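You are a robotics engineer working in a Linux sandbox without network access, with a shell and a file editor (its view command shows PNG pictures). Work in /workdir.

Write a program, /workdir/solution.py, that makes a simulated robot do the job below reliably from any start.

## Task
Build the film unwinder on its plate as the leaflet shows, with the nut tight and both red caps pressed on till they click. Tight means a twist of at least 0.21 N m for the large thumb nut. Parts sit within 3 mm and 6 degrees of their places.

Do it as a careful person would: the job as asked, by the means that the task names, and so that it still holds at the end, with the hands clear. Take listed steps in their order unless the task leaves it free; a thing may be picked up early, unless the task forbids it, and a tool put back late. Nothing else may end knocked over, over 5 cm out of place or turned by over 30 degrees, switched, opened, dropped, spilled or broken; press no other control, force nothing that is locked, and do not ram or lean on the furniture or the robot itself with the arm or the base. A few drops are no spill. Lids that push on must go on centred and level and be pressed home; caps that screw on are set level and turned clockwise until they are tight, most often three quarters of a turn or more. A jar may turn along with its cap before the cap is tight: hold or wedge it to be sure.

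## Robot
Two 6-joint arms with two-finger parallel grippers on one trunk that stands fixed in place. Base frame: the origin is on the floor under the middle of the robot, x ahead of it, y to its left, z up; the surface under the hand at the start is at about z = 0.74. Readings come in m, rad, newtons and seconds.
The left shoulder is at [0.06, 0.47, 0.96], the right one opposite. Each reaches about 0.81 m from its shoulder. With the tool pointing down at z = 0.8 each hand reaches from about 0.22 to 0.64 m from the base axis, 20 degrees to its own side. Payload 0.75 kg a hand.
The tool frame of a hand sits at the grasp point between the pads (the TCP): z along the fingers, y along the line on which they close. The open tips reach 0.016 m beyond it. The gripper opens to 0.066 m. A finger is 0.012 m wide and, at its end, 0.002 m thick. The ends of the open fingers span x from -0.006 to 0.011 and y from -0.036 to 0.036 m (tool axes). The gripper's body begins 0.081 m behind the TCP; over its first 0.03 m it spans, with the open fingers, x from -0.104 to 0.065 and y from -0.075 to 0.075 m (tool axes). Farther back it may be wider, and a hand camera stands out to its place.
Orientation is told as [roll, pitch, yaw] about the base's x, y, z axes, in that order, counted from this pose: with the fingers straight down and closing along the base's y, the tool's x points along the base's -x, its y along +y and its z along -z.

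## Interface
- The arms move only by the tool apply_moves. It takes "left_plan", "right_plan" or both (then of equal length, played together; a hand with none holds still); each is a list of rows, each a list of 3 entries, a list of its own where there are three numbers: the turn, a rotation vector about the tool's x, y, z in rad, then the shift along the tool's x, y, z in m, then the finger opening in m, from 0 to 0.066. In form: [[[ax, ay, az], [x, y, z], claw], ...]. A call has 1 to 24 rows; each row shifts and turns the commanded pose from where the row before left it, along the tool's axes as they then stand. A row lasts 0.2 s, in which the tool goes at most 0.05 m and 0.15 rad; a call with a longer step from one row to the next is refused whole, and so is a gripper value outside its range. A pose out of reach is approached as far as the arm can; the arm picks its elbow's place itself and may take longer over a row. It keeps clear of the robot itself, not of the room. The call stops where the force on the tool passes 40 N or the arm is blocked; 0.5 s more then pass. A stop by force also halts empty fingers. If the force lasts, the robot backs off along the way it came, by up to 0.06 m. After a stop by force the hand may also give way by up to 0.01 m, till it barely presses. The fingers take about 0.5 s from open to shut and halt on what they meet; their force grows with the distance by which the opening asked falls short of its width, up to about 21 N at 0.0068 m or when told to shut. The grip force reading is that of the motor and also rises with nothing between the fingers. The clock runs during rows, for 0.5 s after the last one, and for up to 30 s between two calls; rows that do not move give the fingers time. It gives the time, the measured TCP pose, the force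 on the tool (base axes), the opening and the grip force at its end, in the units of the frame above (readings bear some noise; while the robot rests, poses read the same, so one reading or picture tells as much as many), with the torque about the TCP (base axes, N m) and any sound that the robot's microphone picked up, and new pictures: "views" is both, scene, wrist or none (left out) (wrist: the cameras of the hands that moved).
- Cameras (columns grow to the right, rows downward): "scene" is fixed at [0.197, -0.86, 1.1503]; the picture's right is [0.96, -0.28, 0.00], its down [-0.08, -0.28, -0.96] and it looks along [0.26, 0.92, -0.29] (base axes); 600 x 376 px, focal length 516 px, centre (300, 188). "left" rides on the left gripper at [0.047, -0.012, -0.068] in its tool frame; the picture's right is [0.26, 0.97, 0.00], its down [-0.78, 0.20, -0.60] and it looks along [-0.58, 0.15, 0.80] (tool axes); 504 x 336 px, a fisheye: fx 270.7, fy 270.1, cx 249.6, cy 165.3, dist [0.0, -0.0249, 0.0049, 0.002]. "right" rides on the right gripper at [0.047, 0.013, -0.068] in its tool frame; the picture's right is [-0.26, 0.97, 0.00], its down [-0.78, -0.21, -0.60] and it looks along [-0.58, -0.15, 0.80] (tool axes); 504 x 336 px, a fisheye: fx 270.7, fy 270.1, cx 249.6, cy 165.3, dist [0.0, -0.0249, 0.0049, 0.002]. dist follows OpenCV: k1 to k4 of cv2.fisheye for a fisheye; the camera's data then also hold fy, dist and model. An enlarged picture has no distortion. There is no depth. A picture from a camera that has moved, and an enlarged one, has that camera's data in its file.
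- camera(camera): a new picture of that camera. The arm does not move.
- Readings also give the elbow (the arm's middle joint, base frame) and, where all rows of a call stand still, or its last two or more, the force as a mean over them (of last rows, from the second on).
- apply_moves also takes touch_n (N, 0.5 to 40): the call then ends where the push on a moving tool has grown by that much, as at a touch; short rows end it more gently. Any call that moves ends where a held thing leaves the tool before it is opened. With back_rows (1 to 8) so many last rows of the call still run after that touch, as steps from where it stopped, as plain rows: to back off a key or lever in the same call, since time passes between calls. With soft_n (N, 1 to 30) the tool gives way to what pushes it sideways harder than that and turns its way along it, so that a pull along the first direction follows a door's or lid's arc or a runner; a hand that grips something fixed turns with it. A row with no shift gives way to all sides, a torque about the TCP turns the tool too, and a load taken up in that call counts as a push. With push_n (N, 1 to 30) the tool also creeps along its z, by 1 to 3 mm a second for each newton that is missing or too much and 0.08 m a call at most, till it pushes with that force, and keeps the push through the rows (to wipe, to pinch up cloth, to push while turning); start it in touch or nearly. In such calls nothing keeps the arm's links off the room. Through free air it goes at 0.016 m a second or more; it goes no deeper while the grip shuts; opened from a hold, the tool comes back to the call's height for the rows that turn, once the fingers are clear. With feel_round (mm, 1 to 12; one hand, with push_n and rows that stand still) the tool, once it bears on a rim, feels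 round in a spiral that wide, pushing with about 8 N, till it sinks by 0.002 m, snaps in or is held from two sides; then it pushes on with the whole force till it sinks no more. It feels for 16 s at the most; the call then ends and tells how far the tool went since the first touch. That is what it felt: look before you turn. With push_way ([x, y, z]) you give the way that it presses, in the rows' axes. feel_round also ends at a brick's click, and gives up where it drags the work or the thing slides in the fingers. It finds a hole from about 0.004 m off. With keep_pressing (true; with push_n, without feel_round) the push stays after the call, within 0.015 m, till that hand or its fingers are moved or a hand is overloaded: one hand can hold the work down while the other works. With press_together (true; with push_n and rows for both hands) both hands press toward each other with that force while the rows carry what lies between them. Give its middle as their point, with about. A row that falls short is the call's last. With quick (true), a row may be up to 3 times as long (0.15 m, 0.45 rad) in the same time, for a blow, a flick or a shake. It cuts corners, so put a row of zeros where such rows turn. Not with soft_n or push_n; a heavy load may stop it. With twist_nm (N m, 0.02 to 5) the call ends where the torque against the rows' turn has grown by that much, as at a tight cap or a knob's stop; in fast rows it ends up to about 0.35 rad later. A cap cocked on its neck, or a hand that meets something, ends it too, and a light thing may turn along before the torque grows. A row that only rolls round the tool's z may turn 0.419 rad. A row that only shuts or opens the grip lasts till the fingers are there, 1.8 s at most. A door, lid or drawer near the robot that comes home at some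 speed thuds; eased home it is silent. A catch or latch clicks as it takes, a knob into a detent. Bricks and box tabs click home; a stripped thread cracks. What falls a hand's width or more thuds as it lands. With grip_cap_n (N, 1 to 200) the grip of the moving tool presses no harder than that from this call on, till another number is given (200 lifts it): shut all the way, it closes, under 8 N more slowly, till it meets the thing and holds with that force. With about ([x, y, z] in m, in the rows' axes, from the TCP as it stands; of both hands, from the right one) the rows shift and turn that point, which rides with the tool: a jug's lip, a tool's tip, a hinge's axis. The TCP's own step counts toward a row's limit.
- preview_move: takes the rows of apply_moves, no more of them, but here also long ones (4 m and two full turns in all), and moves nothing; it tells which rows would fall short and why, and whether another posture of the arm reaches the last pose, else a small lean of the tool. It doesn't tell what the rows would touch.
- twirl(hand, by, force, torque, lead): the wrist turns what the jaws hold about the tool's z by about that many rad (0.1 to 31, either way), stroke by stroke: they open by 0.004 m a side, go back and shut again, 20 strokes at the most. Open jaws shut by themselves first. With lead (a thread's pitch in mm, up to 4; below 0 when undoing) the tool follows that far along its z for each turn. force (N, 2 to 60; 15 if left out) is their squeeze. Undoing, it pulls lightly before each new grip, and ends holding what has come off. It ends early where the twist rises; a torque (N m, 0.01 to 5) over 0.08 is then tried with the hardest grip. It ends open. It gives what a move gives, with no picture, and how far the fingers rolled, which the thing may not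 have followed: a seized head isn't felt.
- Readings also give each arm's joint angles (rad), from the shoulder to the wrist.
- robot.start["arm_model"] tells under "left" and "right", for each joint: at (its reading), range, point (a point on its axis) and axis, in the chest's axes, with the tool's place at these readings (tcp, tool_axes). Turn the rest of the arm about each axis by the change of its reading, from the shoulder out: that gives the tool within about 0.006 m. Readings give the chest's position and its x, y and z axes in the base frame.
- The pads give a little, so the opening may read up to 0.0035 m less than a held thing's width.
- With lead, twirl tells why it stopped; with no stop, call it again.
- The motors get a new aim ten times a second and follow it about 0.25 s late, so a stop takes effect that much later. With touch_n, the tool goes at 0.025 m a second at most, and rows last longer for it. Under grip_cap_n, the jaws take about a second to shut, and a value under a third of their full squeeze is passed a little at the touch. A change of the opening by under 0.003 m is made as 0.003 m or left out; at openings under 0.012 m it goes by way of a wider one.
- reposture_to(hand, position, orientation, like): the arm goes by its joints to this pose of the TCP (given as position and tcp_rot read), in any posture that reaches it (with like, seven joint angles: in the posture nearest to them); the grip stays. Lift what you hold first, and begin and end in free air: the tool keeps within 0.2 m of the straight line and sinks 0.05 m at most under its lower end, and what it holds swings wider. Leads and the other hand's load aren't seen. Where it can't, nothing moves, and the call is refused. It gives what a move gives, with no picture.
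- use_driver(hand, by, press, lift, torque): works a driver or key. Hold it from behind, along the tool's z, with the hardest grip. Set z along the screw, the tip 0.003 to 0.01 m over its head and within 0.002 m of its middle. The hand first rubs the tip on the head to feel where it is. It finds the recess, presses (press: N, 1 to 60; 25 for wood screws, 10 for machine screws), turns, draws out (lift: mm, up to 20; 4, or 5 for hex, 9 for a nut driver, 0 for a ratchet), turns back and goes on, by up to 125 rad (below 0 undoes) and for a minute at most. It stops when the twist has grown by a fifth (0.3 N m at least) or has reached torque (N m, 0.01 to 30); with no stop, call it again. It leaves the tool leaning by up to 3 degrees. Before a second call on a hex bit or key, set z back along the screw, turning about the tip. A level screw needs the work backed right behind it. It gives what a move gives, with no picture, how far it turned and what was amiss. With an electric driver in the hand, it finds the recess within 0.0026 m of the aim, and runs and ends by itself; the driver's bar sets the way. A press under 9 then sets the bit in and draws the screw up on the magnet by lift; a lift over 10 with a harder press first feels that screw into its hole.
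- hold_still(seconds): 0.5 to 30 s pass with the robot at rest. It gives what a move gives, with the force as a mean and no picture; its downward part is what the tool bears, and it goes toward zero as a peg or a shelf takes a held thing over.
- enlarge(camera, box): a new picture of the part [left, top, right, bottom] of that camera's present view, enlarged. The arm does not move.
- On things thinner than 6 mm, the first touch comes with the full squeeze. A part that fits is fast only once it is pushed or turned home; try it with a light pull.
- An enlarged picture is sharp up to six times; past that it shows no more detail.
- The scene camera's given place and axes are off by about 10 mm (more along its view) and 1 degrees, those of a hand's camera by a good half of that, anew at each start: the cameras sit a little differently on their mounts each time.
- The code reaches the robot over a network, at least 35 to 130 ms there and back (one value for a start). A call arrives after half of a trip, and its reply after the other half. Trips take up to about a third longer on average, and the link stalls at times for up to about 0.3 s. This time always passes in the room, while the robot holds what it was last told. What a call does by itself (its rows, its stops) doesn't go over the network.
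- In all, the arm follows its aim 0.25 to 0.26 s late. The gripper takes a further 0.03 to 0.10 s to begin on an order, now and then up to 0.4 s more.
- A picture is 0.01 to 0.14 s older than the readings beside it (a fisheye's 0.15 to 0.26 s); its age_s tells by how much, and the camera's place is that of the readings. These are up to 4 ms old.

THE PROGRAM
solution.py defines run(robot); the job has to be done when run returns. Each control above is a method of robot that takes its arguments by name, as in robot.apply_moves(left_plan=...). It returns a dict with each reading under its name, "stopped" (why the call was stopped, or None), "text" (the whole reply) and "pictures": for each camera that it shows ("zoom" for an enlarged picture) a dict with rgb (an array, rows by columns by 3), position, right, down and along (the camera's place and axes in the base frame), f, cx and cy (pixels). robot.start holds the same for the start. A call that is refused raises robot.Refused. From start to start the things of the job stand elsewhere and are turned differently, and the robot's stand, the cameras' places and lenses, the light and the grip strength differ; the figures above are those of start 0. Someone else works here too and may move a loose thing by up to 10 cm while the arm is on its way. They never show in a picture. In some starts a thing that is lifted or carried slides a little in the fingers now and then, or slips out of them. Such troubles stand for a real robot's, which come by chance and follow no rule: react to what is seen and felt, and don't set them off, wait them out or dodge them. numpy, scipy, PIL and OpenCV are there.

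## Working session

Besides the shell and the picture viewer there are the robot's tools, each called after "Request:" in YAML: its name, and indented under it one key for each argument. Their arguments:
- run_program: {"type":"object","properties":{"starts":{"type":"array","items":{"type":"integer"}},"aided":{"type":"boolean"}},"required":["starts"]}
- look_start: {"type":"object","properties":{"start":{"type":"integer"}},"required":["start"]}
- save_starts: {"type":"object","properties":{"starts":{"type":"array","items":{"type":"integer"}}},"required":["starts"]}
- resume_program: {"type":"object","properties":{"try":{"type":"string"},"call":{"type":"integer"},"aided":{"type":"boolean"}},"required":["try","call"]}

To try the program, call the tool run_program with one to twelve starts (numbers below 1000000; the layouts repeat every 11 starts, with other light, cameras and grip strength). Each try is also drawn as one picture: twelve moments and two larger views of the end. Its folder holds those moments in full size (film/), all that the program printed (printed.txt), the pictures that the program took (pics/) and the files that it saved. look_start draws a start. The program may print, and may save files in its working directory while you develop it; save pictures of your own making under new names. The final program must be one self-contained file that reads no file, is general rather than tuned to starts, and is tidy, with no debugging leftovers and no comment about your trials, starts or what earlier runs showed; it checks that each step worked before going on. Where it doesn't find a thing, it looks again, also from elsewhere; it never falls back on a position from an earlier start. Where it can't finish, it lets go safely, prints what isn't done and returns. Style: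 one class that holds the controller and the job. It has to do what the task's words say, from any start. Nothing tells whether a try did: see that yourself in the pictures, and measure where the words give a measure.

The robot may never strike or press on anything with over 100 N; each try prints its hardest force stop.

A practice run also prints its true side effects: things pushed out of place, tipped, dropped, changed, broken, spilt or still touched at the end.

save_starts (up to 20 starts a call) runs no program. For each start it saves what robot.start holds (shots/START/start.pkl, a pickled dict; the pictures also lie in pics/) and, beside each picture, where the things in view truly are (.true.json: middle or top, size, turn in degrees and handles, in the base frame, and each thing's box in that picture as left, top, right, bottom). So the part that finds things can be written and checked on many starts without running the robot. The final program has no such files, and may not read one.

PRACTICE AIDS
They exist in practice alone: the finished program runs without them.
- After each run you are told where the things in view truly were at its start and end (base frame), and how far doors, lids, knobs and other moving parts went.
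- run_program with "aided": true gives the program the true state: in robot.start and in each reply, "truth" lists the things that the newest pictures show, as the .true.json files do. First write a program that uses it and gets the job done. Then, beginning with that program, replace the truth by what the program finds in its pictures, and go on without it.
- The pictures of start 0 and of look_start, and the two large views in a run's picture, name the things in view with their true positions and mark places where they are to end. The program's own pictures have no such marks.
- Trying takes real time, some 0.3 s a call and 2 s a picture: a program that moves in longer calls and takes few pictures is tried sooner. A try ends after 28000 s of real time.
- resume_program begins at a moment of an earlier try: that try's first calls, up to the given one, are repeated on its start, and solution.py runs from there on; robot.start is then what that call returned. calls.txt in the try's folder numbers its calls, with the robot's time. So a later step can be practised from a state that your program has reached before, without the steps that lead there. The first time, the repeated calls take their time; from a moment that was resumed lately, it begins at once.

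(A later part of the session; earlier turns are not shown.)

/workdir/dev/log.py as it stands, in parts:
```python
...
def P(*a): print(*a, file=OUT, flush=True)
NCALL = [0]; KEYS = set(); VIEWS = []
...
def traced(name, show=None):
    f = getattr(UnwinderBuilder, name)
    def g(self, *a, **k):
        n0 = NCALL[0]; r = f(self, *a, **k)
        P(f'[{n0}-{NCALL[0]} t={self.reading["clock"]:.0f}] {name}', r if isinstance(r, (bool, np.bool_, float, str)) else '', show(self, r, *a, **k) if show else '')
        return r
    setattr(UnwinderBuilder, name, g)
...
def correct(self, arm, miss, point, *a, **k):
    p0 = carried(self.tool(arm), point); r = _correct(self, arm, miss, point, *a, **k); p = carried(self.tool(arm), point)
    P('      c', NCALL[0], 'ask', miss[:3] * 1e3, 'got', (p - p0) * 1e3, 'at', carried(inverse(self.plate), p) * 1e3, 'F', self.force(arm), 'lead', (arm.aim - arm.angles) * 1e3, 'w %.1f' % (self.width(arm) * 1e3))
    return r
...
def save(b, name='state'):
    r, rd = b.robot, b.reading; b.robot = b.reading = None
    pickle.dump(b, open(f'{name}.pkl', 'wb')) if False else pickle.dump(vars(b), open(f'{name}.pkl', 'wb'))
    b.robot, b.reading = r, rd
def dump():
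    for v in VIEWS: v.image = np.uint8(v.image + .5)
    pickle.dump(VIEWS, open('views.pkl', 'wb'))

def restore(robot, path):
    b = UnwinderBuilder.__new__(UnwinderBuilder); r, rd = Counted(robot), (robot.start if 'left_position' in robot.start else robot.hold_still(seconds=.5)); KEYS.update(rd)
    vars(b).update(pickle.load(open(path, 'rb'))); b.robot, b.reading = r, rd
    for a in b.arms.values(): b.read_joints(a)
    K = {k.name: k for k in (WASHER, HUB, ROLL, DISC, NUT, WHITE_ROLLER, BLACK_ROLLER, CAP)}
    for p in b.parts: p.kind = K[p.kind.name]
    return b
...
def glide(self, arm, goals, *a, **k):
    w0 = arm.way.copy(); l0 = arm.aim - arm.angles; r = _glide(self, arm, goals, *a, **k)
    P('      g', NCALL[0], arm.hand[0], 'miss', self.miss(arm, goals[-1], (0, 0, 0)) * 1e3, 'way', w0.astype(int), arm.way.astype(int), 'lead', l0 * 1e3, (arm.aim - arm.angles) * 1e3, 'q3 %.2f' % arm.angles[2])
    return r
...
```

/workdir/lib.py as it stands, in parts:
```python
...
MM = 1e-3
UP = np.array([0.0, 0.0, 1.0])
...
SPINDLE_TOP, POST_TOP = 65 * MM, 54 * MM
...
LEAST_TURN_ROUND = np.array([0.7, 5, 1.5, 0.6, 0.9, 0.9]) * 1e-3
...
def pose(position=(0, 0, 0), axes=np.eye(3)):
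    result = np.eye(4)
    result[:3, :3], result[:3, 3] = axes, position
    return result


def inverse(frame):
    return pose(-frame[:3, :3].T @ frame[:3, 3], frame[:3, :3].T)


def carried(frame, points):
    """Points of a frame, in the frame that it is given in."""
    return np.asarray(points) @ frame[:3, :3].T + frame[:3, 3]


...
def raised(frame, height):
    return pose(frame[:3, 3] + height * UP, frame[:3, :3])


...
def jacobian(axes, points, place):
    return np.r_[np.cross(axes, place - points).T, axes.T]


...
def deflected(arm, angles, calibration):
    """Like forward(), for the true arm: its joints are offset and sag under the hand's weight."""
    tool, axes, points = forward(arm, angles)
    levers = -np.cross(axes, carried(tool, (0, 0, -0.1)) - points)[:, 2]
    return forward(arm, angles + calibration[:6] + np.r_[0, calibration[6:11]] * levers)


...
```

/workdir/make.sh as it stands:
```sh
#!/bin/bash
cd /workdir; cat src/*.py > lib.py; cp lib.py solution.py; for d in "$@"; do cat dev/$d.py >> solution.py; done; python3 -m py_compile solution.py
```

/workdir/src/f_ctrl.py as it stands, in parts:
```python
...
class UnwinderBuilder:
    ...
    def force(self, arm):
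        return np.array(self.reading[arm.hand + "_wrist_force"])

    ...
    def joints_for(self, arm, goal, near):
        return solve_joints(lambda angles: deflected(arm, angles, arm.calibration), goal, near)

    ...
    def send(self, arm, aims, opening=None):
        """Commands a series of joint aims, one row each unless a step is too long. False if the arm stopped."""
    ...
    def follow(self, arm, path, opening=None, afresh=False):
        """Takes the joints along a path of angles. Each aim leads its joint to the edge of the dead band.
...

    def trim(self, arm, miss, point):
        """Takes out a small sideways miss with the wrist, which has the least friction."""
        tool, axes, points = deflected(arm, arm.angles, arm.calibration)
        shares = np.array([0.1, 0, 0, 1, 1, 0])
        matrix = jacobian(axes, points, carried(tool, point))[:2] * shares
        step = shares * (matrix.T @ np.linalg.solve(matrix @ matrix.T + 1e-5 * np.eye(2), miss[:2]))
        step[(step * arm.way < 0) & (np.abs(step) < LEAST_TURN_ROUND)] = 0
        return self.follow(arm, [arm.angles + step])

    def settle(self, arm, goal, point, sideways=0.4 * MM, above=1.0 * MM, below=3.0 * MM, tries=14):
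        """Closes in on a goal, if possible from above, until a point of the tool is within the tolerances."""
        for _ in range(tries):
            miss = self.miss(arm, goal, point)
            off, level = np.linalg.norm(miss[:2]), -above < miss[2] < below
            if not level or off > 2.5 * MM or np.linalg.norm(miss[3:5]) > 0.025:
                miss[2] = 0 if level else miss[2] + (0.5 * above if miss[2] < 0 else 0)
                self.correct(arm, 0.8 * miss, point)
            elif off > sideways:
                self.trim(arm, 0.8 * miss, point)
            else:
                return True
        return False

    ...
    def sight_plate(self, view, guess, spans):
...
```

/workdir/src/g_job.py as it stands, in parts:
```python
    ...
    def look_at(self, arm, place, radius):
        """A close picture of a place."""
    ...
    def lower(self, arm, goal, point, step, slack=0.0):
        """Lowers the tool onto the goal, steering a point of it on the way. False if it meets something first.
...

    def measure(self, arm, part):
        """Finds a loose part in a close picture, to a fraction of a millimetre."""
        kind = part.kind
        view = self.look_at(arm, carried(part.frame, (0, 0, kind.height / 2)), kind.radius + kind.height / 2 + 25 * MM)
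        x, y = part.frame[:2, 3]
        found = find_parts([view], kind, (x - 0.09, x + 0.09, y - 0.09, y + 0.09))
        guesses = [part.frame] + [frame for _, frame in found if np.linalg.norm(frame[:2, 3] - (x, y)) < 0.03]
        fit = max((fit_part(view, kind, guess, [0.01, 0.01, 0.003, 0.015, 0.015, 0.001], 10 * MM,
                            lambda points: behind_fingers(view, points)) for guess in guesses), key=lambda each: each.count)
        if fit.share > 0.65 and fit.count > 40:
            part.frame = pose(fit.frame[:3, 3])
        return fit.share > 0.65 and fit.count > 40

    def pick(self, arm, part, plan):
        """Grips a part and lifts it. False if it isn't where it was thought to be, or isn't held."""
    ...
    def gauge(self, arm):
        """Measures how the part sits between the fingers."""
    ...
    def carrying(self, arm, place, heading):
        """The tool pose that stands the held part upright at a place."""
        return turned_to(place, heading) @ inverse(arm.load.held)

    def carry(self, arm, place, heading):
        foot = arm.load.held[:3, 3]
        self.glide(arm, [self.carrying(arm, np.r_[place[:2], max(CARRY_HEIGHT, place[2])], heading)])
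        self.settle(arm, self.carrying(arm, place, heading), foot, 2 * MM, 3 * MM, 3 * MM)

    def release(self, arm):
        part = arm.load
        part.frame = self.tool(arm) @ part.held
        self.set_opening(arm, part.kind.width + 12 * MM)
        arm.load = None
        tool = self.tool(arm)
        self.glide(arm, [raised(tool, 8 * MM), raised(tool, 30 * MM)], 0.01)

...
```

```bash
cd /workdir && sed -n '28,200p' runs/020_start3/log.txt | cut -c1-190
```

```text
    fit white roller share 0.97 n 129 moved [-0.2 -0.1 -0.2  0.1  6.1  0. ] tilt [8.8 2.6]
[23-25 t=680] gauge True 
      c 26 ask [ 0.7  1.  -2.1] got [-0.5 -0.1 -2.1] at [ 31.6 -63.4  60.5] F [-12.   -9.9   0.3] lead [ 2.5 15.4 -0.7 -5.3 -8.8 14.4] w 20.5
[25-32 t=686] settle True [ 0.1 -0.3  0.6  4.3 -2.7  1.5]
      c 33 ask [ 0.  -0.1 -2.5] got [ 0.2  0.3 -0.1] at [ 33.1 -61.3  58.3] F [0.8 1.5 2.3] lead [  1.7  11.2   8.1  -5.4 -10.9  13.5] w 20.5
      c 34 ask [-0.  -0.3 -2.5] got [ 0.4  0.2 -5.8] at [ 33.5 -61.1  52.5] F [5.3 3.1 2.8] lead [  1.8   9.7  -0.8 -10.1   4.4  17.7] w 20.5
      c 35 ask [-0.3 -0.4 -2.5] got [ 0.2 -1.5 -0.4] at [ 33.7 -62.6  52. ] F [-1.2 -0.9  2.7] lead [ 2.  13.5 -1.1 -5.8  0.9 20.2] w 20.5
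      c 36 ask [-0.3  0.3 -2.5] got [-0.3  0.5 -0.9] at [ 33.4 -62.1  51.1] F [-9.8 -7.  -0.1] lead [-3.6 16.2 -0.7  0.7 -0.9 12.7] w 20.5
      c 37 ask [-0.1  0.  -2.5] got [-0.1  0.2 -2.9] at [ 33.3 -61.9  48.2] F [3.3 3.9 3.1] lead [-4.1 16.3 -2.5  1.4  1.7  4.7] w 20.5
      c 38 ask [-0.  -0.  -2.5] got [ 0.2 -0.4 -1.1] at [ 33.5 -62.3  47.1] F [-5.8 -5.1  1.3] lead [-3.4 18.8 -2.5  1.7  0.1  4.3] w 20.5
      c 39 ask [-0.2  0.1 -2.5] got [-0.6 -0.6 -3.3] at [ 32.9 -62.9  43.8] F [-4.6 -4.3  2.5] lead [-2.2 15.6  1.1  0.4 -5.5  5.1] w 20.5
      c 40 ask [ 0.   0.4 -2.5] got [ 0.6  1.  -0.8] at [ 33.5 -62.   43. ] F [0.7 1.6 5.7] lead [-2.1 18.1  2.1 -1.5 -5.3 16.8] w 20.5
      c 41 ask [-0.2 -0.  -2.5] got [-0.3  0.  -2.7] at [ 33.3 -61.9  40.4] F [0.8 1.  3.1] lead [ 1.3 20.  -2.4 -3.3 -0.9 11.1] w 20.5
      c 42 ask [-0.  -0.  -2.5] got [ 0.   0.1 -1.3] at [ 33.3 -61.9  39.1] F [0.3 0.4 4. ] lead [ 1.3 24.5 -7.1 -3.5  2.8 11.9] w 20.5
      c 43 ask [-0.1 -0.  -2.5] got [-0.1 -0.3 -4.7] at [ 33.2 -62.2  34.3] F [-12.3  -9.9  -0.3] lead [  0.7  19.9 -13.9  -1.4   3.7  11.6] w 20.5
[32-43 t=695] lower True [-0.2  0.2 -0.3  2.6  1.2  0.4]
      c 44 ask [-0.  0. -5.] got [-1.2  0.3 -4.9] at [ 32.  -61.8  29.4] F [-5.4 -4.1  0.9] lead [-4.4 15.7  2.8  0.3 -7.9 10.9] w 20.5
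      c 45 ask [ 0. -0. -5.] got [ 1.2  0.5 -4.7] at [ 33.2 -61.3  24.7] F [2.9 2.1 3.9] lead [-3.8 13.9  7.  -0.  -7.   9.8] w 20.5
      c 46 ask [-0. -0. -5.] got [ 0.1 -0.2 -3.9] at [ 33.3 -61.5  20.8] F [0.4 0.1 3.5] lead [-3.5 15.6  7.5 -0.  -9.1  7.1] w 20.5
      c 47 ask [-0. -0. -5.] got [ 0.1  0.2 -5.2] at [ 33.3 -61.3  15.6] F [0.9 1.1 4.8] lead [-3.4 19.3 -0.9 -0.8  0.4  8.2] w 20.5
      c 48 ask [-0. -0. -5.] got [-0.7 -0.1 -6.1] at [ 32.6 -61.4   9.5] F [-11.5  -8.4   2.6] lead [-2.6 17.7 -9.4 -4.3  0.1 10.7] w 20.5
      c 49 ask [ 0. -0. -5.] got [-0.6 -0.7 -6.5] at [ 32.1 -62.1   3. ] F [-9.8 -7.2  2.8] lead [ 1.2 12.2  4.3 -5.9 -7.1 13.6] w 20.5
      c 50 ask [ 0.   0.  -3.5] got [-0.  -0.  -3.6] at [ 32.  -62.1  -0.6] F [-10.8  -7.9   2. ] lead [  0.4   6.4  15.7  -3.5 -18.4  10.9] w 20.5
      c 51 ask [ 0.  0. -2.] got [ 1.4  1.1 -0.8] at [ 33.4 -61.   -1.4] F [ 5.5  3.2 12.4] lead [  1.    8.6  15.5  -5.4 -12.8  14. ] w 20.5
[43-52 t=702] lower False [-0.4 -0.9 -2.6 -0.5  1.5 -0.6]
[17-52 t=702] thread_on True 
      g 54 r miss [ 1.2  0.8 -1.8 -0.4  0.2 -7.1] way [ 1  1  1 -1 -1  1] [ 1 -1 -1 -1  1  1] lead [ 0.9  8.2  6.8 -5.5  1.5 14.2] [  1.2 -25.  -12.5  -6.4   9.3  15.7] q3 1.00
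[52-54 t=705] release  
    fit white roller share 0.86 n 124 moved [ 0.2 -0.7  1.2  1.5  3.  -0. ] tilt [ 1.6 -2. ]
    fit white roller share 0.46 n 66 moved [-14.2  -2.1   6.8   4.1  -1.1   0. ] tilt [-1.1 -4.1]
[54-56 t=706] measure True 
on plate [ 33.6 -61.7  -0.2]
[56-56 t=706] plan  ('black roller', {'hand': 'right', 'lean': np.float64(0.08), 'side': 0, 'cost': np.float64(0.08), 'taking': np.float64(0.6), 'leaving': np.float64(0.75), 'stop': None})
      g 57 r miss [-0.5  0.1 -2.2 -1.1  3.3 -7.8] way [ 1 -1 -1 -1  1  1] [ 1 -1 -1 -1  1  1] lead [  1.5 -25.4 -10.   -6.4   7.2  15.9] [  2.1 -30.6  -5.   -5.9   4.9  16.4] q3 0.93
      g 58 r miss [ -1.4  -3.4  -6.  -10.2   8.2 -14.1] way [ 1 -1 -1 -1  1  1] [-1 -1  1  1 -1 -1] lead [  2.1 -30.6  -5.   -5.9   4.9  16.4] [ -4.5 -27.5  13.4  -8.1  -4.7  17.5] q3 1.52
      g 59 r miss [-1.  -0.3 -4.  -1.8  8.3 -8. ] way [-1 -1  1  1 -1 -1] [-1  1  1 -1 -1  1] lead [ -4.5 -27.5  13.4  -8.1  -4.7  17.5] [-4.4 15.2 13.7 -9.4 -5.2 19.3] q3 1.56
      c 60 ask [-0.9 -0.3 -8. ] got [-1.4 -1.6 -8.7] at [ -10.9 -157.6   60.7] F [0.8 0.8 4. ] lead [ -0.9  15.1  11.2 -10.1  -5.5  20.2] w 38.4
[59-60 t=710] settle True [ 0.2  1.2 -3.3 -2.1 -3.   2.7]
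    fit black roller share 0.98 n 141 moved [-2.1  0.6  0.1  0.4  3.8  0. ] tilt [ 3.8 -0.4]
    fit black roller share 0.98 n 141 moved [1.9 0.6 0.1 0.4 3.8 0. ] tilt [ 3.8 -0.4]
[60-62 t=711] measure True 
      c 63 ask [-1.5  2.  -6.5] got [-2.   1.  -4.4] at [ -12.7 -157.3   54.8] F [2.1 0.4 4.1] lead [  5.8  18.5   7.3 -13.   -6.5  20. ] w 38.4
      c 64 ask [ 0.   1.2 -3. ] got [-0.9 -0.  -4.5] at [ -13.6 -157.3   50.3] F [-1.8 -1.   2.6] lead [  7.1  16.3   6.  -13.3  -9.2  21.1] w 38.4
[62-65 t=714] settle True [-0.4  0.4 -0.8 -3.3 -1.   1.5]
      c 66 ask [-0.2  0.2 -6. ] got [ 0.8  0.5 -4.2] at [ -11.5 -155.7   46.1] F [2.2 0.  3.4] lead [  7.7  21.5   2.  -10.6   0.7  23.8] w 38.4
      c 67 ask [-0.7 -0.  -6. ] got [-2.3 -1.1 -7.6] at [ -13.8 -156.8   38.4] F [-1.3 -1.5  3.9] lead [  8.2  19.9  -1.4 -12.   -0.5  28.3] w 38.4
      c 68 ask [ 0.7  0.6 -6. ] got [ 0.2  1.  -4.9] at [ -13.6 -155.9   33.5] F [-1.9 -1.5  2.7] lead [  7.2  21.8  -0.4 -12.4  -4.8  30.1] w 38.4
      c 69 ask [ 0.6  0.  -6. ] got [ 0.1  0.  -8.3] at [ -13.6 -155.8   25.2] F [-3.6 -3.4  4.2] lead [  7.3  15.6   2.1 -14.1  -5.9  34.6] w 38.4
      c 70 ask [ 0.5  0.  -3.9] got [ 1.1  0.7 -1.9] at [ -12.5 -155.2   23.4] F [-1.6 -0.9  3.4] lead [ 4.8 19.6  2.3 -8.5 -6.  20.8] w 38.4
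      c 71 ask [-0.1 -0.4 -2.9] got [-0.5  0.3 -3.7] at [ -13.  -154.9   19.6] F [-2.9  0.   3.3] lead [ 0.2 16.9  4.3 -8.5 -7.  19.5] w 38.4
      c 72 ask [ 0.2 -0.6 -2. ] got [ 1.8  0.2 -1.1] at [ -11.2 -154.7   18.5] F [0.7 0.  3.2] lead [  0.1  17.5   6.3 -11.   -3.   20.8] w 38.4
      c 73 ask [-0.9 -0.7 -1. ] got [-0.7 -0.5 -1.5] at [ -11.9 -155.2   17. ] F [1.6 2.1 3.8] lead [-1.  18.2  2.7 -4.   4.4 18.6] w 38.4
[65-73 t=721] lower True [-0.8 -0.7  0.5 -1.7  7.5 -1.2]
      c 75 ask [1.6 1.4 0. ] got [2.4 1.4 0.1] at [ -12.4 -156.2   15.9] F [-8.2 -5.8  2.9] lead [  7.4  14.9  -2.4 -13.5  -8.5  27.9] w 38.4
[73-75 t=722] settle True [-0.3  0.4  1.6  0.8 -3.3  3.7]
      g 77 r miss [ -1.4   1.   -3.7   0.6   7.  -10.8] way [ 1  1 -1 -1 -1  1] [ 1 -1 -1 -1  1  1] lead [ 4.4 13.3  0.6 -9.9 -2.3 20.7] [  6.  -27.5   2.7  -6.3  -0.2  19.3] q3 1.52
[56-77 t=725] pick True width 20.7
      g 78 r miss [ 2.3  4.7 -3.6 -5.6  7.  -9.3] way [ 1 -1 -1 -1  1  1] [ 1  1 -1  1  1  1] lead [  6.  -27.5   2.7  -6.3  -0.2  19.3] [  8.   34.1 -33.4  -3.   17.7  21.6] q3 1.32
      c 79 ask [  1.6   3.6 -16.7] got [  3.2   3.3 -17.2] at [-31.9 -63.1  69.2] F [-8.9 -8.5 -0.2] lead [ 10.   25.6 -19.3  -2.3   2.6  22.7] w 20.7
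      c 80 ask [-0.9  0.9 -3. ] got [-0.2  2.  -2.1] at [-32.1 -61.2  67.2] F [0.1 0.2 2.7] lead [11.  25.  -7.1 -6.1  2.  27.6] w 20.7
      c 81 ask [-0.8 -0.7 -1.3] got [-0.3  0.1 -0.8] at [-32.4 -61.1  66.3] F [1.7 0.8 3.7] lead [ 9.2 24.3 -4.3 -7.   1.5 26.5] w 20.7
[78-81 t=730] settle True [-0.6 -0.9 -2.3  0.3  2.7 -3.4]
    plate right share 0.90 n 110 moved [-0.4  0.5 -0.1 -6.3  9.2 -1.2]
    fit black roller share 0.94 n 128 moved [ 0.8  1.2 -0.3  3.8  6.7  0. ] tilt [ 6.3 -1.3]
[83-85 t=732] gauge True 
      c 86 ask [-0.4 -1.5 -3.8] got [ 0.   0.2 -2.7] at [-32.5 -60.   62. ] F [0.5 1.3 2.8] lead [ 7.4 21.5 -0.3 -9.6 -0.3 25.6] w 20.7
      c 87 ask [-0.4 -1.6 -1.6] got [-1.5 -2.1 -3.5] at [-34.  -62.1  58.5] F [2.6 2.1 3.5] lead [  7.5  21.3  -6.3 -11.7   3.9  29.1] w 20.7
[85-88 t=734] settle True [-0.4  0.6  1.   4.5 -1.2 -0.6]
      c 89 ask [-0.2  0.2 -2.5] got [-0.6  0.7 -0.6] at [-33.2 -61.9  57.4] F [2.1 0.8 3.4] lead [ 5.9 22.3 -3.2 -2.9 -1.3 23. ] w 20.7
      c 90 ask [ 0.  -0.  -2.5] got [-0.1  0.7 -1.4] at [-33.4 -61.1  55.9] F [1.5 1.5 2.9] lead [ 5.7 23.2 -1.1 -5.7 -3.4 24.3] w 20.7
      c 91 ask [ 0.2 -0.4 -2.5] got [-0.2  0.1 -3.2] at [-33.6 -61.   52.7] F [-1.7  0.   2. ] lead [ 0.9 22.1 -1.7 -7.6 -1.5 21. ] w 20.7
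      c 92 ask [ 0.3 -0.5 -2.5] got [ 1.3 -1.3 -2.6] at [-32.3 -62.3  50.1] F [-0.9 -1.   2.7] lead [ 0.5 24.1 -6.2 -4.4  4.7 12.7] w 20.7
      c 93 ask [-0.3  0.1 -2.5] got [-1.8  0.2 -3.7] at [-34.1 -62.1  46.4] F [-2.7 -2.   2.1] lead [ 0.  23.  -8.5 -4.4  4.6 13.4] w 20.7
      c 94 ask [ 0.5  0.  -2.5] got [ 1.6 -0.1 -1.5] at [-32.5 -62.2  44.9] F [ 0.3 -0.5  3.1] lead [-0.1 24.  -6.8 -4.   4.2 12.5] w 20.7
      c 95 ask [-0.2  0.1 -2.5] got [-0.  -0.4 -0.9] at [-32.5 -62.6  44. ] F [ 0.1 -0.1  7.5] lead [ 0.  27.  -6.4  1.9  0.7 14.2] w 20.7
      c 96 ask [-0.2  0.3 -2.5] got [ 0.1  0.1 -0.1] at [-32.4 -62.5  43.9] F [-2.6 -2.9 10.4] lead [-0.2 30.4 -4.1  4.1 -4.9 14.2] w 20.7
[88-97 t=742] lower False [ -0.6   0.5 -10.    0.3   1.5  -2.6]
      c 98 ask [-0.  0. -5.] got [-0.  -0.1 -0.1] at [-32.4 -62.6  43.9] F [-6.3 -5.   7.5] lead [ 1.  30.4 -4.1 -5.1 -5.2 15.8] w 20.7
      c 99 ask [-0.  0. -5.] got [ 1.4  1.3 -0.1] at [-31.  -61.3  43.8] F [-0.8 -0.2 13.8] lead [ 0.2 38.  -0.5 -3.7 -8.1 16.5] w 20.7
[97-100 t=745] lower False [ -1.6  -0.2 -48.1  -1.3   5.6  -4.5]
[77-100 t=745] thread_on False 
```

```bash
cd /workdir && python3 - <<'EOF'
s = open('src/f_ctrl.py').read()
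old = s[s.index("    def trim(self, arm, miss, point):"):s.index("    def settle(self")]
new = '''    def wrist_step(self, arm, shift, point):
        """The joint step that shifts a point of the tool sideways with the wrist, which has the least friction."""
        tool, axes, points = deflected(arm, arm.angles, arm.calibration)
        shares = np.array([0.1, 0, 0, 1, 1, 0])
        matrix = jacobian(axes, points, carried(tool, point))[:2] * shares
        return shares * (matrix.T @ np.linalg.solve(matrix @ matrix.T + 1e-5 * np.eye(2), shift[:2]))

    def trim(self, arm, miss, point):
        """Takes out a small sideways miss."""
        step = self.wrist_step(arm, miss, point)
        step[(step * arm.way < 0) & (np.abs(step) < LEAST_TURN_ROUND)] = 0
        return self.follow(arm, [arm.angles + step])

'''
s = s.replace(old, new)
open('src/f_ctrl.py', 'w').write(s)
s = open('src/g_job.py').read()
s = s.replace('''    def measure(self, arm, part):''', '''    def seek(self, arm, goal, point, radius):
        """Rubs a part that bears on a shoulder round in a spiral about the goal's axis. True if it sinks."""
        miss, easy = self.miss(arm, goal, point), arm.aim
        pressed = self.joints_for(arm, raised(self.tool(arm), -3 * MM), arm.angles)
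        shares = np.arange(1, 25) / 24
        spiral = (radius * np.sin(np.pi * shares) * np.array([np.cos(7 * np.pi * shares), np.sin(7 * np.pi * shares)])).T
        self.follow(arm, [pressed + self.wrist_step(arm, miss[:2] + offset, point) for offset in spiral])
        if self.miss(arm, goal, point)[2] > miss[2] + 1.2 * MM:
            return True
        self.send(arm, [easy])
        return False

    def measure(self, arm, part):''')
open('src/g_job.py', 'w').write(s)
EOF
cat >> dev/log.py <<'EOF'
traced('seek', lambda s, r, arm, goal, point, *a, **k: (s.miss(arm, goal, point) * 1e3, s.force(arm)))
EOF
cat > dev/j5.py <<'EOF'
def run(robot):
    b = restore(robot, '/workdir/runs/020_start3/picked77.pkl')
    try:
        part = b.parts[6]; arm = b.arms['right']; heading = .75
        def over(level, d=(0, 0)): return b.carrying(arm, carried(b.plate, (*(np.array(part.post) + d), level)), heading)
        b.carry(arm, carried(b.plate, (*part.post, POST_TOP + 10 * MM)), heading)
        b.sight_plate(b.look_at(arm, b.plate[:3, 3], 0.13), b.plate, (8, 4, 3)); b.gauge(arm); foot = part.held[:3, 3]
        for k, a in enumerate(np.arange(8) * 2.4):
            d = 1.1 * MM * np.array([np.cos(a), np.sin(a)])
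            b.settle(arm, over(.050, d), foot, .5 * MM, 2 * MM, 2 * MM, 6)
            ok = b.lower(arm, over(.039, d), foot, 2.5 * MM, .2 * MM)
            P('TRIAL', k, d * 1e3, 'through' if ok else 'blocked')
            if not ok:
                for r in (1.2, 2.0, 2.8):
                    if b.seek(arm, over(.039, d), foot, r * MM): break
                ok = b.lower(arm, over(.039), foot, 2.5 * MM, 1 * MM)
                P('TRIAL', k, r, 'through' if ok else 'blocked')
            if k < 7: b.glide(arm, [over(.051)])
        b.lower(arm, over(-.004), foot, 5 * MM, 1 * MM)
        b.release(arm); part.fitted = True
        b.measure(arm, part); P('on plate', carried(inverse(b.plate), part.frame[:3, 3]) * 1e3)
        save(b, f'after{NCALL[0]}')
        for part in b.parts[7:8]:
            plan = b.plan(part); arm = b.arms[plan.hand]
            if plan.stop is not None:
                if not b.pick(arm, part, plan): return
                b.carry(arm, plan.stop + .012 * UP, plan.leaving); b.gauge(arm); b.lower(arm, b.carrying(arm, plan.stop - .004 * UP, plan.leaving), part.held[:3, 3], .004); b.release(arm)
                part.frame = pose(plan.stop)
                plan = b.plan(part); arm = b.arms[plan.hand]
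            if not b.pick(arm, part, plan): return
            save(b, f'picked{NCALL[0]}'); heading = plan.leaving
            b.carry(arm, carried(b.plate, (*part.post, POST_TOP + 10 * MM)), plan.leaving)
            b.sight_plate(b.look_at(arm, b.plate[:3, 3], 0.13), b.plate, (8, 4, 3))
            b.gauge(arm); foot = part.held[:3, 3]
            b.settle(arm, over(POST_TOP + 5 * MM), foot, 1.0 * MM, 2 * MM, 4 * MM)
            save(b, f'hover{NCALL[0]}')
            b.lower(arm, over(.040), foot, 2 * MM, .2 * MM)
            save(b, f'touch{NCALL[0]}')
            for k in range(16):
                b.correct(arm, np.r_[0, 0, -1.5 * MM, 0, 0, 0], foot)
                if k == 0: P(b.reading['text'])
                if b.force(arm)[2] > 30: break
            b.gauge(arm)
            b.release(arm); b.measure(arm, part); P('on plate', carried(inverse(b.plate), part.frame[:3, 3]) * 1e3)
    except Exception: P(traceback.format_exc())
    finally: dump()
EOF
./make.sh log j5
```

```text
(no output)
```

Request:
resume_program:
  try: "020_start3"
  call: 629

```text
start 3: the program ran to its end; ended at 958 s after 230 calls; force stops 0; side effects: none; picture: runs/021_start3/film.png
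truly, at the start (base frame, m): brake washer middle [0.608, -0.057, 0.744], turned 115.0 degrees; roll hub middle [0.324, -0.199, 0.756], turned -88.0 degrees; guard film roll middle [0.321, 0.086, 0.755], turned -180.0 degrees; clamp disc middle [0.291, -0.048, 0.747], turned 150.0 degrees; black guide roller middle [0.466, -0.212, 0.762], turned -1.0 degrees; white guide roller middle [0.606, -0.289, 0.762], turned 0.0 degrees; large thumb nut middle [0.592, -0.167, 0.747], turned -163.0 degrees; red end cap middle [0.55, 0.15, 0.747], turned 108.0 degrees; red end cap middle [0.507, 0.143, 0.747], turned 77.0 degrees; yellow lead middle [0.326, 0.229, 0.743]; yellow plug middle [0.451, 0.207, 0.746], turned 90.0 degrees; yellow plug middle [0.451, 0.251, 0.746], turned 90.0 degrees; red tape gun middle [0.409, -0.371, 0.769], turned 10.0 degrees; blue lead middle [0.326, 0.317, 0.743]; blue plug middle [0.451, 0.295, 0.746], turned 90.0 degrees; blue plug middle [0.451, 0.339, 0.746], turned 90.0 degrees
truly, at the end (base frame, m): roll hub middle [0.48, -0.019, 0.772], turned -154.0 degrees; guard film roll middle [0.48, -0.019, 0.774], turned 161.0 degrees; clamp disc middle [0.48, -0.02, 0.796], turned 132.0 degrees; black guide roller middle [0.447, -0.117, 0.77], turned -3.0 degrees; white guide roller middle [0.514, -0.116, 0.77], turned 18.0 degrees; large thumb nut middle [0.48, -0.02, 0.81], turned 78.0 degrees; red end cap middle [0.55, 0.15, 0.747], turned 108.0 degrees; red end cap middle [0.513, -0.117, 0.801], turned 22.0 degrees; unwinder leaflet middle [0.76, -0.117, 0.873], turned -92.0 degrees; red tape gun middle [0.409, -0.371, 0.769], turned 10.0 degrees; blue lead middle [0.326, 0.317, 0.743]; red lead middle [0.326, 0.405, 0.743]; yellow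 lead middle [0.326, 0.229, 0.743]; blue plug middle [0.451, 0.339, 0.746], turned 90.0 degrees; red plug middle [0.451, 0.383, 0.746], turned 90.0 degrees; blue plug middle [0.451, 0.295, 0.746], turned 90.0 degrees
truly, parts that move: brown carton left top flap turns from 90 (shut) to 0 (open) degrees: 0 at the start, 0 to 0 on the way, 0 at the end; brown carton left bottom flap turns from 90 (shut) to 0 (open) degrees: 0 at the start, 0 to 0 on the way, 0 at the end; brown carton left wall turns from 90 (shut) to 0 (open) degrees: 2 at the start, 2 to 2 on the way, 2 at the end; brown carton front bottom flap turns from 90 (shut) to 0 (open) degrees: 0 at the start, 0 to 0 on the way, 0 at the end
```

```bash
cd /workdir && grep -v '^      [cg] ' runs/021_start3/log.txt | grep -v 'settle\|lower' | cut -c1-200 | head -70; echo; tail -60 runs/021_start3/log.txt | grep '^      c\|!!' | cut -c1-190
```

```text
    plate right share 0.90 n 111 moved [-0.4  0.4 -0.1 -6.9 10.3 -1. ]
    fit black roller share 0.90 n 122 moved [ 0.9  1.2 -0.3  3.3  5.3  0. ] tilt [ 2.8 -7.3]
[5-7 t=731] gauge True 
TRIAL 0 [1.1 0. ] through
TRIAL 1 [-0.8  0.7] through
TRIAL 2 [ 0.1 -1.1] blocked
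[40-41 t=764] seek True (array([ 0.5, -0.8, -0.2,  0.2,  5.6, -8.3]), array([-4. , -1.6,  1.4]))
TRIAL 2 1.2 through
TRIAL 3 [0.7 0.9] blocked
[53-54 t=779] seek True (array([-0.3, -1.2, -0.9, -0.3,  4. , -1. ]), array([2.7, 1.7, 3.9]))
TRIAL 3 1.2 through
TRIAL 4 [-1.1 -0.2] through
TRIAL 5 [ 0.9 -0.6] blocked
[81-83 t=808] seek False (array([ 0.2, -0.5, -5. , -0.6, -0. , -6.9]), array([-7.7, -5.8,  3.2]))
[83-85 t=814] seek False (array([-0. , -1.2, -5. , -4.8, -1.7, -6.4]), array([-2.2, -0.5,  6.3]))
[85-87 t=820] seek False (array([-0.2, -1.5, -4.9, -4.2,  0.5, -7.2]), array([-2.1, -1. ,  3. ]))
TRIAL 5 2.8 blocked
TRIAL 6 [-0.3  1.1] through
TRIAL 7 [-0.5 -1. ] blocked
[115-116 t=849] seek True (array([ 0.3, -1.5, -3.5, -1.4, 11.7, -3. ]), array([2.8, 2.8, 4.7]))
TRIAL 7 1.2 through
[129-131 t=862] release  
    fit black roller share 0.89 n 128 moved [ 0.2 -1.   0.7 -3.6  1.1  0. ] tilt [ 2.4 -1.9]
[131-133 t=863] measure True 
on plate [-32.9 -62.   -0.4]
[133-133 t=863] plan  ('red cap', {'hand': 'left', 'lean': np.float64(0.08), 'side': 0, 'cost': np.float64(4.59), 'taking': np.float64(-0.6), 'leaving': np.float64(-1.05), 'stop': array([0.3, 0. , 0.7
    fit red cap share 0.92 n 122 moved [ 3.7  0.9  1.1 -1.5 -0.5 -0. ] tilt [-0.5  1.5]
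    fit red cap share 0.92 n 122 moved [-0.3  0.9  1.2 -1.7 -0.5 -0. ] tilt [-0.5  1.7]
    fit red cap share 0.92 n 121 moved [-0.3 -1.1  1.2 -1.7 -0.5 -0. ] tilt [-0.5  1.7]
    fit red cap share 0.92 n 122 moved [-2.3  0.9  1.1 -1.5 -0.5 -0. ] tilt [-0.5  1.5]
[139-141 t=874] measure True 
[133-153 t=885] pick True width 16.8
    fit red cap share 0.93 n 96 moved [-0.2  0.1 -1.6 -4.4  9.4 -0. ] tilt [8.5 2.9]
[157-159 t=891] gauge True 
[167-169 t=901] release  
[169-169 t=901] plan  ('red cap', {'hand': 'right', 'lean': np.float64(0.08), 'side': 0, 'cost': np.float64(0.22), 'taking': np.float64(1.05), 'leaving': np.float64(0.6), 'stop': None})
    fit red cap share 0.98 n 130 moved [-0.4 -0.4  1.5  1.8  3.3  0. ] tilt [ 3.3 -1.8]
    fit red cap share 0.98 n 130 moved [-0.4 -0.4  1.5  1.8  3.3  0. ] tilt [ 3.3 -1.8]
[175-177 t=912] measure True 
[169-188 t=922] pick True width 17.0
    plate right share 0.97 n 64 moved [-0.  -0.1 -0.8 -7.1 11.1  0.5]
    fit red cap share 0.84 n 92 moved [ 0.1  0.2 -0.2  0.1  5.4  0. ] tilt [8.4 0.9]
[193-195 t=929] gauge True 
   !! 204 apply_moves {'heard': 'snap'} None
clock: 940.6
left_position: [0.2608, 0.3595, 1.0032]
left_tcp_rot: [0.007, -0.005, -0.399]
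left_wrist_force: [1.0, -1.8, -0.8]
left_moment: [-0.01, 0.0, 0.04]
left_opening: 0.0299
left_grip_force: 0.0
left_joint angles: [0.51, -0.415, 0.0, 2.173, -0.007, 1.381, 0.11]
left_elbow: [0.0021, 0.502, 1.259]
right_position: [0.5127, -0.1134, 0.815]
right_tcp_rot: [0.035, -0.117, 0.67]
right_wrist_force: [-8.8, -7.1, 4.9]
right_moment: [0.13, -0.18, -0.03]
right_opening: 0.017
right_grip_force: 26.6
right_joint angles: [0.654, 0.874, 0.0, 1.014, 0.04, 1.138, -0.033]
right_elbow: [0.2729, -0.3068, 1.1072]
right joints allow a turn about the tool's z of: [2.967, -2.967]
chest position: [-0.0, 0.0, 0.9599]
chest axes: [[1.0, 0.0, 0.0001], [0.0, 1.0, 0.0], [-0.0001, 0.0, 1.0]]
stops so far: 1, the hardest at 40 N
    fit red cap share 0.86 n 100 moved [ -1.7  -1.1   2.4 -11.7  22.1  -0.1] tilt [11.   4.5]
[224-226 t=954] gauge True 
[226-228 t=956] release  
    fit red cap share 0.93 n 123 moved [ 0.  -0.4  1.   5.7 -0.9  0. ] tilt [ 9.5 -0.9]
[228-230 t=958] measure True 

      c 196 ask [ 0.2 -0.4 -3.4] got [ 0.7 -0.3 -3. ] at [ 33.5 -61.8  61.2] F [3.1 2.  3.3] lead [ 3.6 17.4  1.2 -6.4 -4.4 21.3] w 17.0
      c 197 ask [-0.4 -0.1 -1. ] got [-0.1 -0.2 -0.7] at [ 33.4 -62.   60.5] F [-3.9 -2.7  2.4] lead [ 3.6 17.4  2.4 -5.4 -5.3 22.8] w 17.0
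      c 198 ask [-0.1  0.  -2. ] got [ 0.   0.1 -3.3] at [ 33.4 -61.9  57.2] F [3.2 2.3 3.2] lead [ 3.7 17.4 -2.3 -5.8  2.  17.3] w 17.0
      c 199 ask [-0.1 -0.  -2. ] got [-0.5 -0.5 -3.7] at [ 32.9 -62.4  53.5] F [-11.3 -10.3  -0.2] lead [ 3.5  9.7  7.  -4.9 -8.1 12.6] w 17.0
      c 200 ask [ 0.   0.1 -2. ] got [ 0.5  0.5 -2.8] at [ 33.4 -61.9  50.7] F [4.5 2.3 1.5] lead [ 3.5  5.7 11.9 -5.1 -9.3 13.4] w 17.0
      c 201 ask [-0.1 -0.  -2. ] got [ 0.1  0.3 -0.9] at [ 33.5 -61.6  49.7] F [3.  1.7 3.6] lead [  3.2   5.1  17.   -5.2 -14.1  13.5] w 17.0
      c 202 ask [-0.2 -0.2 -2. ] got [-0.2  0.  -2.2] at [ 33.3 -61.5  47.6] F [4.3 2.6 2.4] lead [  2.6   3.7  18.9  -4.2 -15.1  12.1] w 17.0
      c 203 ask [-0.1 -0.2 -2. ] got [ 0.  -0.1 -1.6] at [ 33.3 -61.6  45.9] F [3.7 1.6 2.8] lead [  3.3   8.2  15.1  -5.9 -10.8  13.7] w 17.0
   !! 204 apply_moves {'heard': 'snap'} None
      c 204 ask [-0.1 -0.1 -2. ] got [-0.2 -0.1 -1.8] at [ 33.2 -61.7  44.1] F [ 9.8  7.3 10.8] lead [ 2.5 11.4  9.3 -3.8 -5.1 11.7] w 17.0
      c 205 ask [-0.  -0.1 -2. ] got [-0.1 -0.1  0. ] at [ 33.1 -61.8  44.1] F [-8.2 -6.2  5.2] lead [ 2.5 16.5 -1.8 -3.9 -4.9 11.7] w 17.0
      c 206 ask [-0. -0. -2.] got [ 0.1 -0.  -0.1] at [ 33.2 -61.8  44. ] F [-5.1 -4.4  7.1] lead [ 2.6 20.8 -3.6 -4.  -5.2 11.9] w 17.0
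      c 207 ask [-0. -0. -2.] got [ 0.   0.1 -0.1] at [ 33.2 -61.7  43.9] F [-5.2 -4.5  8.2] lead [ 2.5 25.1 -5.4 -3.9 -5.5 11.7] w 17.0
      c 209 ask [ 0.   0.  -1.5] got [-0.2 -0.1  0.1] at [ 33.1 -61.7  44. ] F [-8.8 -7.1  4.9] lead [ 2.7 18.5 -0.1 -4.5  2.7 15.5] w 17.0
      c 210 ask [ 0.   0.  -1.5] got [ 0.   0.1 -0.1] at [ 33.1 -61.6  43.9] F [-10.   -8.4   5.7] lead [ 2.5 20.8  0.3 -4.5  0.6 15.3] w 17.0
      c 211 ask [ 0.   0.  -1.5] got [ 0.1 -0.  -0. ] at [ 33.2 -61.6  43.9] F [-10.   -8.3   5.9] lead [ 2.7 23.1  1.1 -4.8 -1.9 17.6] w 17.0
      c 212 ask [ 0.   0.  -1.5] got [ 0.   0.1 -0.1] at [ 33.2 -61.6  43.8] F [-9.1 -6.9  8.4] lead [ 1.8 25.4  1.5 -2.5 -3.9 15.8] w 17.0
      c 213 ask [ 0.   0.  -1.5] got [ 0.2  0.1 -0.1] at [ 33.4 -61.5  43.7] F [-0.6 -0.6 13. ] lead [ 1.9 27.   3.2 -2.5 -6.6 15.8] w 17.0
      c 214 ask [ 0.   0.  -1.5] got [-0.1 -0.1  0. ] at [ 33.3 -61.6  43.7] F [-14.3 -11.6  10. ] lead [  1.9  28.6   5.4  -2.4 -11.8  15.7] w 17.0
      c 215 ask [ 0.   0.  -1.5] got [-0.   0.1 -0.1] at [ 33.3 -61.5  43.6] F [-16.3 -13.5  11. ] lead [  1.7  29.3   9.   -2.  -17.4  13.2] w 17.0
      c 216 ask [ 0.   0.  -1.5] got [-0.  -0.2  0. ] at [ 33.3 -61.7  43.6] F [-15.6 -13.1  13. ] lead [  2.   32.5   8.   -2.1 -19.   13.5] w 17.0
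      c 217 ask [ 0.   0.  -1.5] got [ 0.1 -0.   0. ] at [ 33.4 -61.7  43.6] F [-14.4 -11.9  14.9] lead [  2.1  34.9   8.6  -2.1 -21.4  13.6] w 17.0
      c 218 ask [ 0.   0.  -1.5] got [ 0.1  0.1 -0.1] at [ 33.5 -61.6  43.5] F [-6.3 -5.5 18.2] lead [  2.1  38.4   6.4  -2.2 -20.1  13.7] w 17.0
      c 219 ask [ 0.   0.  -1.5] got [ 0.   0.1 -0.1] at [ 33.5 -61.5  43.4] F [-7.5 -6.3 19.6] lead [  1.9  40.7   6.8  -2.2 -22.2  13.6] w 17.0
      c 220 ask [ 0.   0.  -1.5] got [ 0.1 -0.  -0.1] at [ 33.6 -61.5  43.3] F [-6.8 -5.8 19.1] lead [  2.1  42.9   7.4  -2.2 -24.4  13.7] w 17.0
      c 221 ask [ 0.   0.  -1.5] got [ 0.4  0.4 -0.3] at [ 34.  -61.1  43. ] F [-7.8 -7.5 20. ] lead [  1.9  44.4   8.5  -2.3 -24.3  13.7] w 17.0
      c 222 ask [ 0.   0.  -1.5] got [ 0.5  0.5 -0.9] at [ 34.6 -60.5  42.1] F [-4.  -5.4 21. ] lead [  1.9  45.2   8.7  -2.7 -21.8  15.9] w 17.3
      c 223 ask [ 0.   0.  -1.5] got [ 0.2  0.1 -0.5] at [ 34.8 -60.4  41.6] F [-9.7 -7.4 21.2] lead [  2.   47.8   6.9  -2.8 -20.   16.2] w 17.0
      c 224 ask [ 0.   0.  -1.5] got [ 0.  -0.5 -0.2] at [ 34.8 -60.8  41.4] F [-12.9 -10.1  20.6] lead [  3.6  51.    5.   -5.5 -21.   21. ] w 17.0
```

```bash
cd /workdir && awk '/TRIAL 4/,/TRIAL 6/' runs/021_start3/log.txt | cut -c1-190; awk '/TRIAL 6/,/TRIAL 7 1.2/' runs/021_start3/log.txt | tail -8 | cut -c1-190
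```

```text
TRIAL 4 [-1.1 -0.2] through
      g 69 r miss [-1.2 -0.  -7.5 -5.3  6.8 -1.6] way [-1  1  1  1  1 -1] [-1 -1 -1 -1  1  1] lead [ 1.4 31.1 -4.8 -4.  23.3 18.5] [  2.7 -20.7 -10.3  -7.7  -1.1  15.9] q3 1.33
      c 70 ask [-0.4 -0.7 -6. ] got [2.5 1.6 0.5] at [-29.1 -60.1  59.1] F [-1.5 -0.8  0.5] lead [  1.9  18.5 -11.6  -4.8   2.9  17.6] w 20.5
      c 71 ask [-2.4 -2.  -6.4] got [-1.9  0.3 -2. ] at [-31.  -59.8  57. ] F [-5.1 -3.9  0.8] lead [  1.   26.8 -11.4  -5.3  10.2  20.1] w 20.5
      c 72 ask [-0.9 -2.2 -4.8] got [-1.6 -3.6 -6.1] at [-32.6 -63.4  50.9] F [-9.9 -8.3  1. ] lead [ 0.8 23.1 -9.  -6.1  3.1 14.4] w 20.5
[69-75 t=797] settle False [ 0.2  0.3 -0.7  3.9 -0.5  3.3]
      c 76 ask [ 0.1  0.1 -2.5] got [ 0.2  1.1 -2.9] at [-32.1 -61.8  47.9] F [1.  2.9 3.8] lead [-0.7 23.8 -4.7 -0.   1.5  5.5] w 20.5
      c 77 ask [ 0.  -0.4 -2.5] got [-0.6 -0.4 -3.5] at [-32.8 -62.2  44.4] F [0.8 1.8 2.9] lead [-0.5 24.5 -9.8 -2.8  6.6 16.3] w 20.5
      c 78 ask [ 0.3 -0.2 -2.5] got [-0.2  0.  -0.5] at [-32.9 -62.2  43.9] F [-3.1 -2.1  6.6] lead [-0.6 28.4 -9.7 -8.5  2.8 19.6] w 20.5
      c 79 ask [ 0.4 -0.2 -2.4] got [ 0.2 -0.  -0. ] at [-32.7 -62.2  43.9] F [-7.  -5.6  7.5] lead [ -0.4  32.7  -8.8 -10.2  -1.6  21. ] w 20.5
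      c 80 ask [ 0.3 -0.2 -2.4] got [ 0.2  0.1 -0.1] at [-32.5 -62.1  43.8] F [-3.6 -2.1 11.6] lead [ -0.3  36.5  -7.3 -11.8  -6.   22.2] w 20.5
[75-81 t=802] lower False [ 0.5 -0.4 -5.1 -1.4 -0.4 -0. ]
TRIAL 5 [ 0.9 -0.6] blocked
[81-83 t=808] seek False (array([ 0.2, -0.5, -5. , -0.6, -0. , -6.9]), array([-7.7, -5.8,  3.2]))
[83-85 t=814] seek False (array([-0. , -1.2, -5. , -4.8, -1.7, -6.4]), array([-2.2, -0.5,  6.3]))
[85-87 t=820] seek False (array([-0.2, -1.5, -4.9, -4.2,  0.5, -7.2]), array([-2.1, -1. ,  3. ]))
      c 88 ask [-0.2 -0.2 -2.5] got [-0.  -0.1  0. ] at [-31.9 -61.2  44. ] F [-7.1 -6.4  4.4] lead [ 3.9 24.2 -1.8 -3.4 -4.  17.7] w 20.5
      c 89 ask [-0.2 -0.1 -2.5] got [ 0.1  0.1 -0.1] at [-31.8 -61.1  43.9] F [-3.4 -3.2  9. ] lead [ 4.2 28.4 -1.1 -4.3 -6.4 21.9] w 20.5
[87-90 t=823] lower False [-1.3 -0.8 -4.9 -2.8  2.1 -6. ]
TRIAL 5 2.8 blocked
      g 91 r miss [-0.6  0.4 -4.1 -3.7  0.8 -7.1] way [ 1  1  1 -1 -1  1] [ 1 -1 -1 -1  1  1] lead [-1.  19.8 -3.  -1.5  5.7 14. ] [  1.5 -26.8  -9.4  -5.    4.9  19. ] q3 1.33
      c 92 ask [-0.7  1.  -3.3] got [ 0.7 -0.4  0.4] at [-31.6 -62.6  55.6] F [-4.2 -3.6  0.8] lead [  4.1  13.7 -11.   -1.8  -2.4  15.1] w 20.5
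      c 93 ask [-1.3  1.3 -3.7] got [-0.6  3.1  0.2] at [-32.2 -59.5  55.8] F [-8.3 -9.   0.7] lead [ 4.5 19.3 -7.5 -2.7 -3.8 13.2] w 20.5
      c 94 ask [-0.9 -1.2 -3.8] got [-0.  -0.6 -2.7] at [-32.3 -60.1  53.1] F [1.7 0.3 3.5] lead [ 3.2 20.8  1.4 -3.2 -2.1 12.4] w 20.5
      c 95 ask [-0.8 -0.7 -1.7] got [-2.2 -0.3 -2.5] at [-34.4 -60.4  50.6] F [2.1 1.2 2.3] lead [-2.4 19.9  0.1 -1.9  2.4 19.9] w 20.5
[91-97 t=829] settle False [-0.1  1.2  1.   1.6  0.3  4.8]
      c 98 ask [-0.1  0.6 -2.5] got [-0.9  0.8 -1.3] at [-34.1 -61.3  47.7] F [-2.3 -1.9  3. ] lead [ 0.2 19.9 -1.2 -0.5 -6.  11.1] w 20.5
      c 99 ask [ 0.4  0.2 -2.5] got [ 0.4  0.3 -3. ] at [-33.7 -61.1  44.7] F [-1.5 -1.7  2.4] lead [ 5.6 18.9 -1.2 -7.4 -4.9 18.9] w 20.5
      c 100 ask [ 0.1  0.  -2.5] got [ 1.4  0.  -1.2] at [-32.3 -61.   43.5] F [-2.9 -1.8  2.5] lead [ 6.1 19.   3.2 -4.6 -7.8 18.1] w 20.5
      c 101 ask [-0.5  0.  -2.2] got [-0.5  0.3 -0.9] at [-32.8 -60.7  42.6] F [2.  1.9 5.8] lead [ 4.8 22.   2.5 -2.3 -8.2 16.3] w 20.5
      c 102 ask [-0.2 -0.1 -2. ] got [ 0.1 -0.1 -2.7] at [-32.6 -60.8  39.9] F [0.3 2.1 3.3] lead [ 5.5 24.1 -4.3 -3.2  1.7 18.9] w 20.5
      c 103 ask [-0.3 -0.  -0.9] got [-1.4 -0.1 -2.3] at [-34.  -60.9  37.5] F [-7.9 -7.5  0.5] lead [ 4.7 18.8 -7.4 -0.4 -0.5 18.1] w 20.5
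[97-103 t=834] lower True [ 0.7 -0.   1.5  3.5 -3.6 -0.2]
TRIAL 6 [-0.3  1.1] through
      c 114 ask [ 0.2 -0.2 -2.5] got [ 0.2  0.1 -0.3] at [-33.8 -62.4  43.8] F [ 0.8  0.8 11.8] lead [  6.1  23.1   7.1  -8.3 -10.4  23.5] w 20.5
[109-115 t=843] lower False [ 0.2 -0.7 -4.8 -1.6  2.4 -1.2]
TRIAL 7 [-0.5 -1. ] blocked
[115-116 t=849] seek True (array([ 0.3, -1.5, -3.5, -1.4, 11.7, -3. ]), array([2.8, 2.8, 4.7]))
      c 117 ask [ 0. -0. -2.] got [-0.1  0.2 -2.3] at [-33.9 -61.3  40.2] F [-7.5 -4.9  2. ] lead [-1.  23.6 -6.5 -4.1  6.4 16.3] w 20.5
      c 118 ask [ 0.1 -0.1 -1.2] got [ 0.1 -0.1 -0.9] at [-33.8 -61.4  39.3] F [-6.2 -5.   1.9] lead [-0.2 24.2 -6.5 -5.1  5.9 14.9] w 20.5
[116-118 t=850] lower True [ 0.8 -0.6 -0.3 -3.  -0.7 -3.8]
TRIAL 7 1.2 through
```

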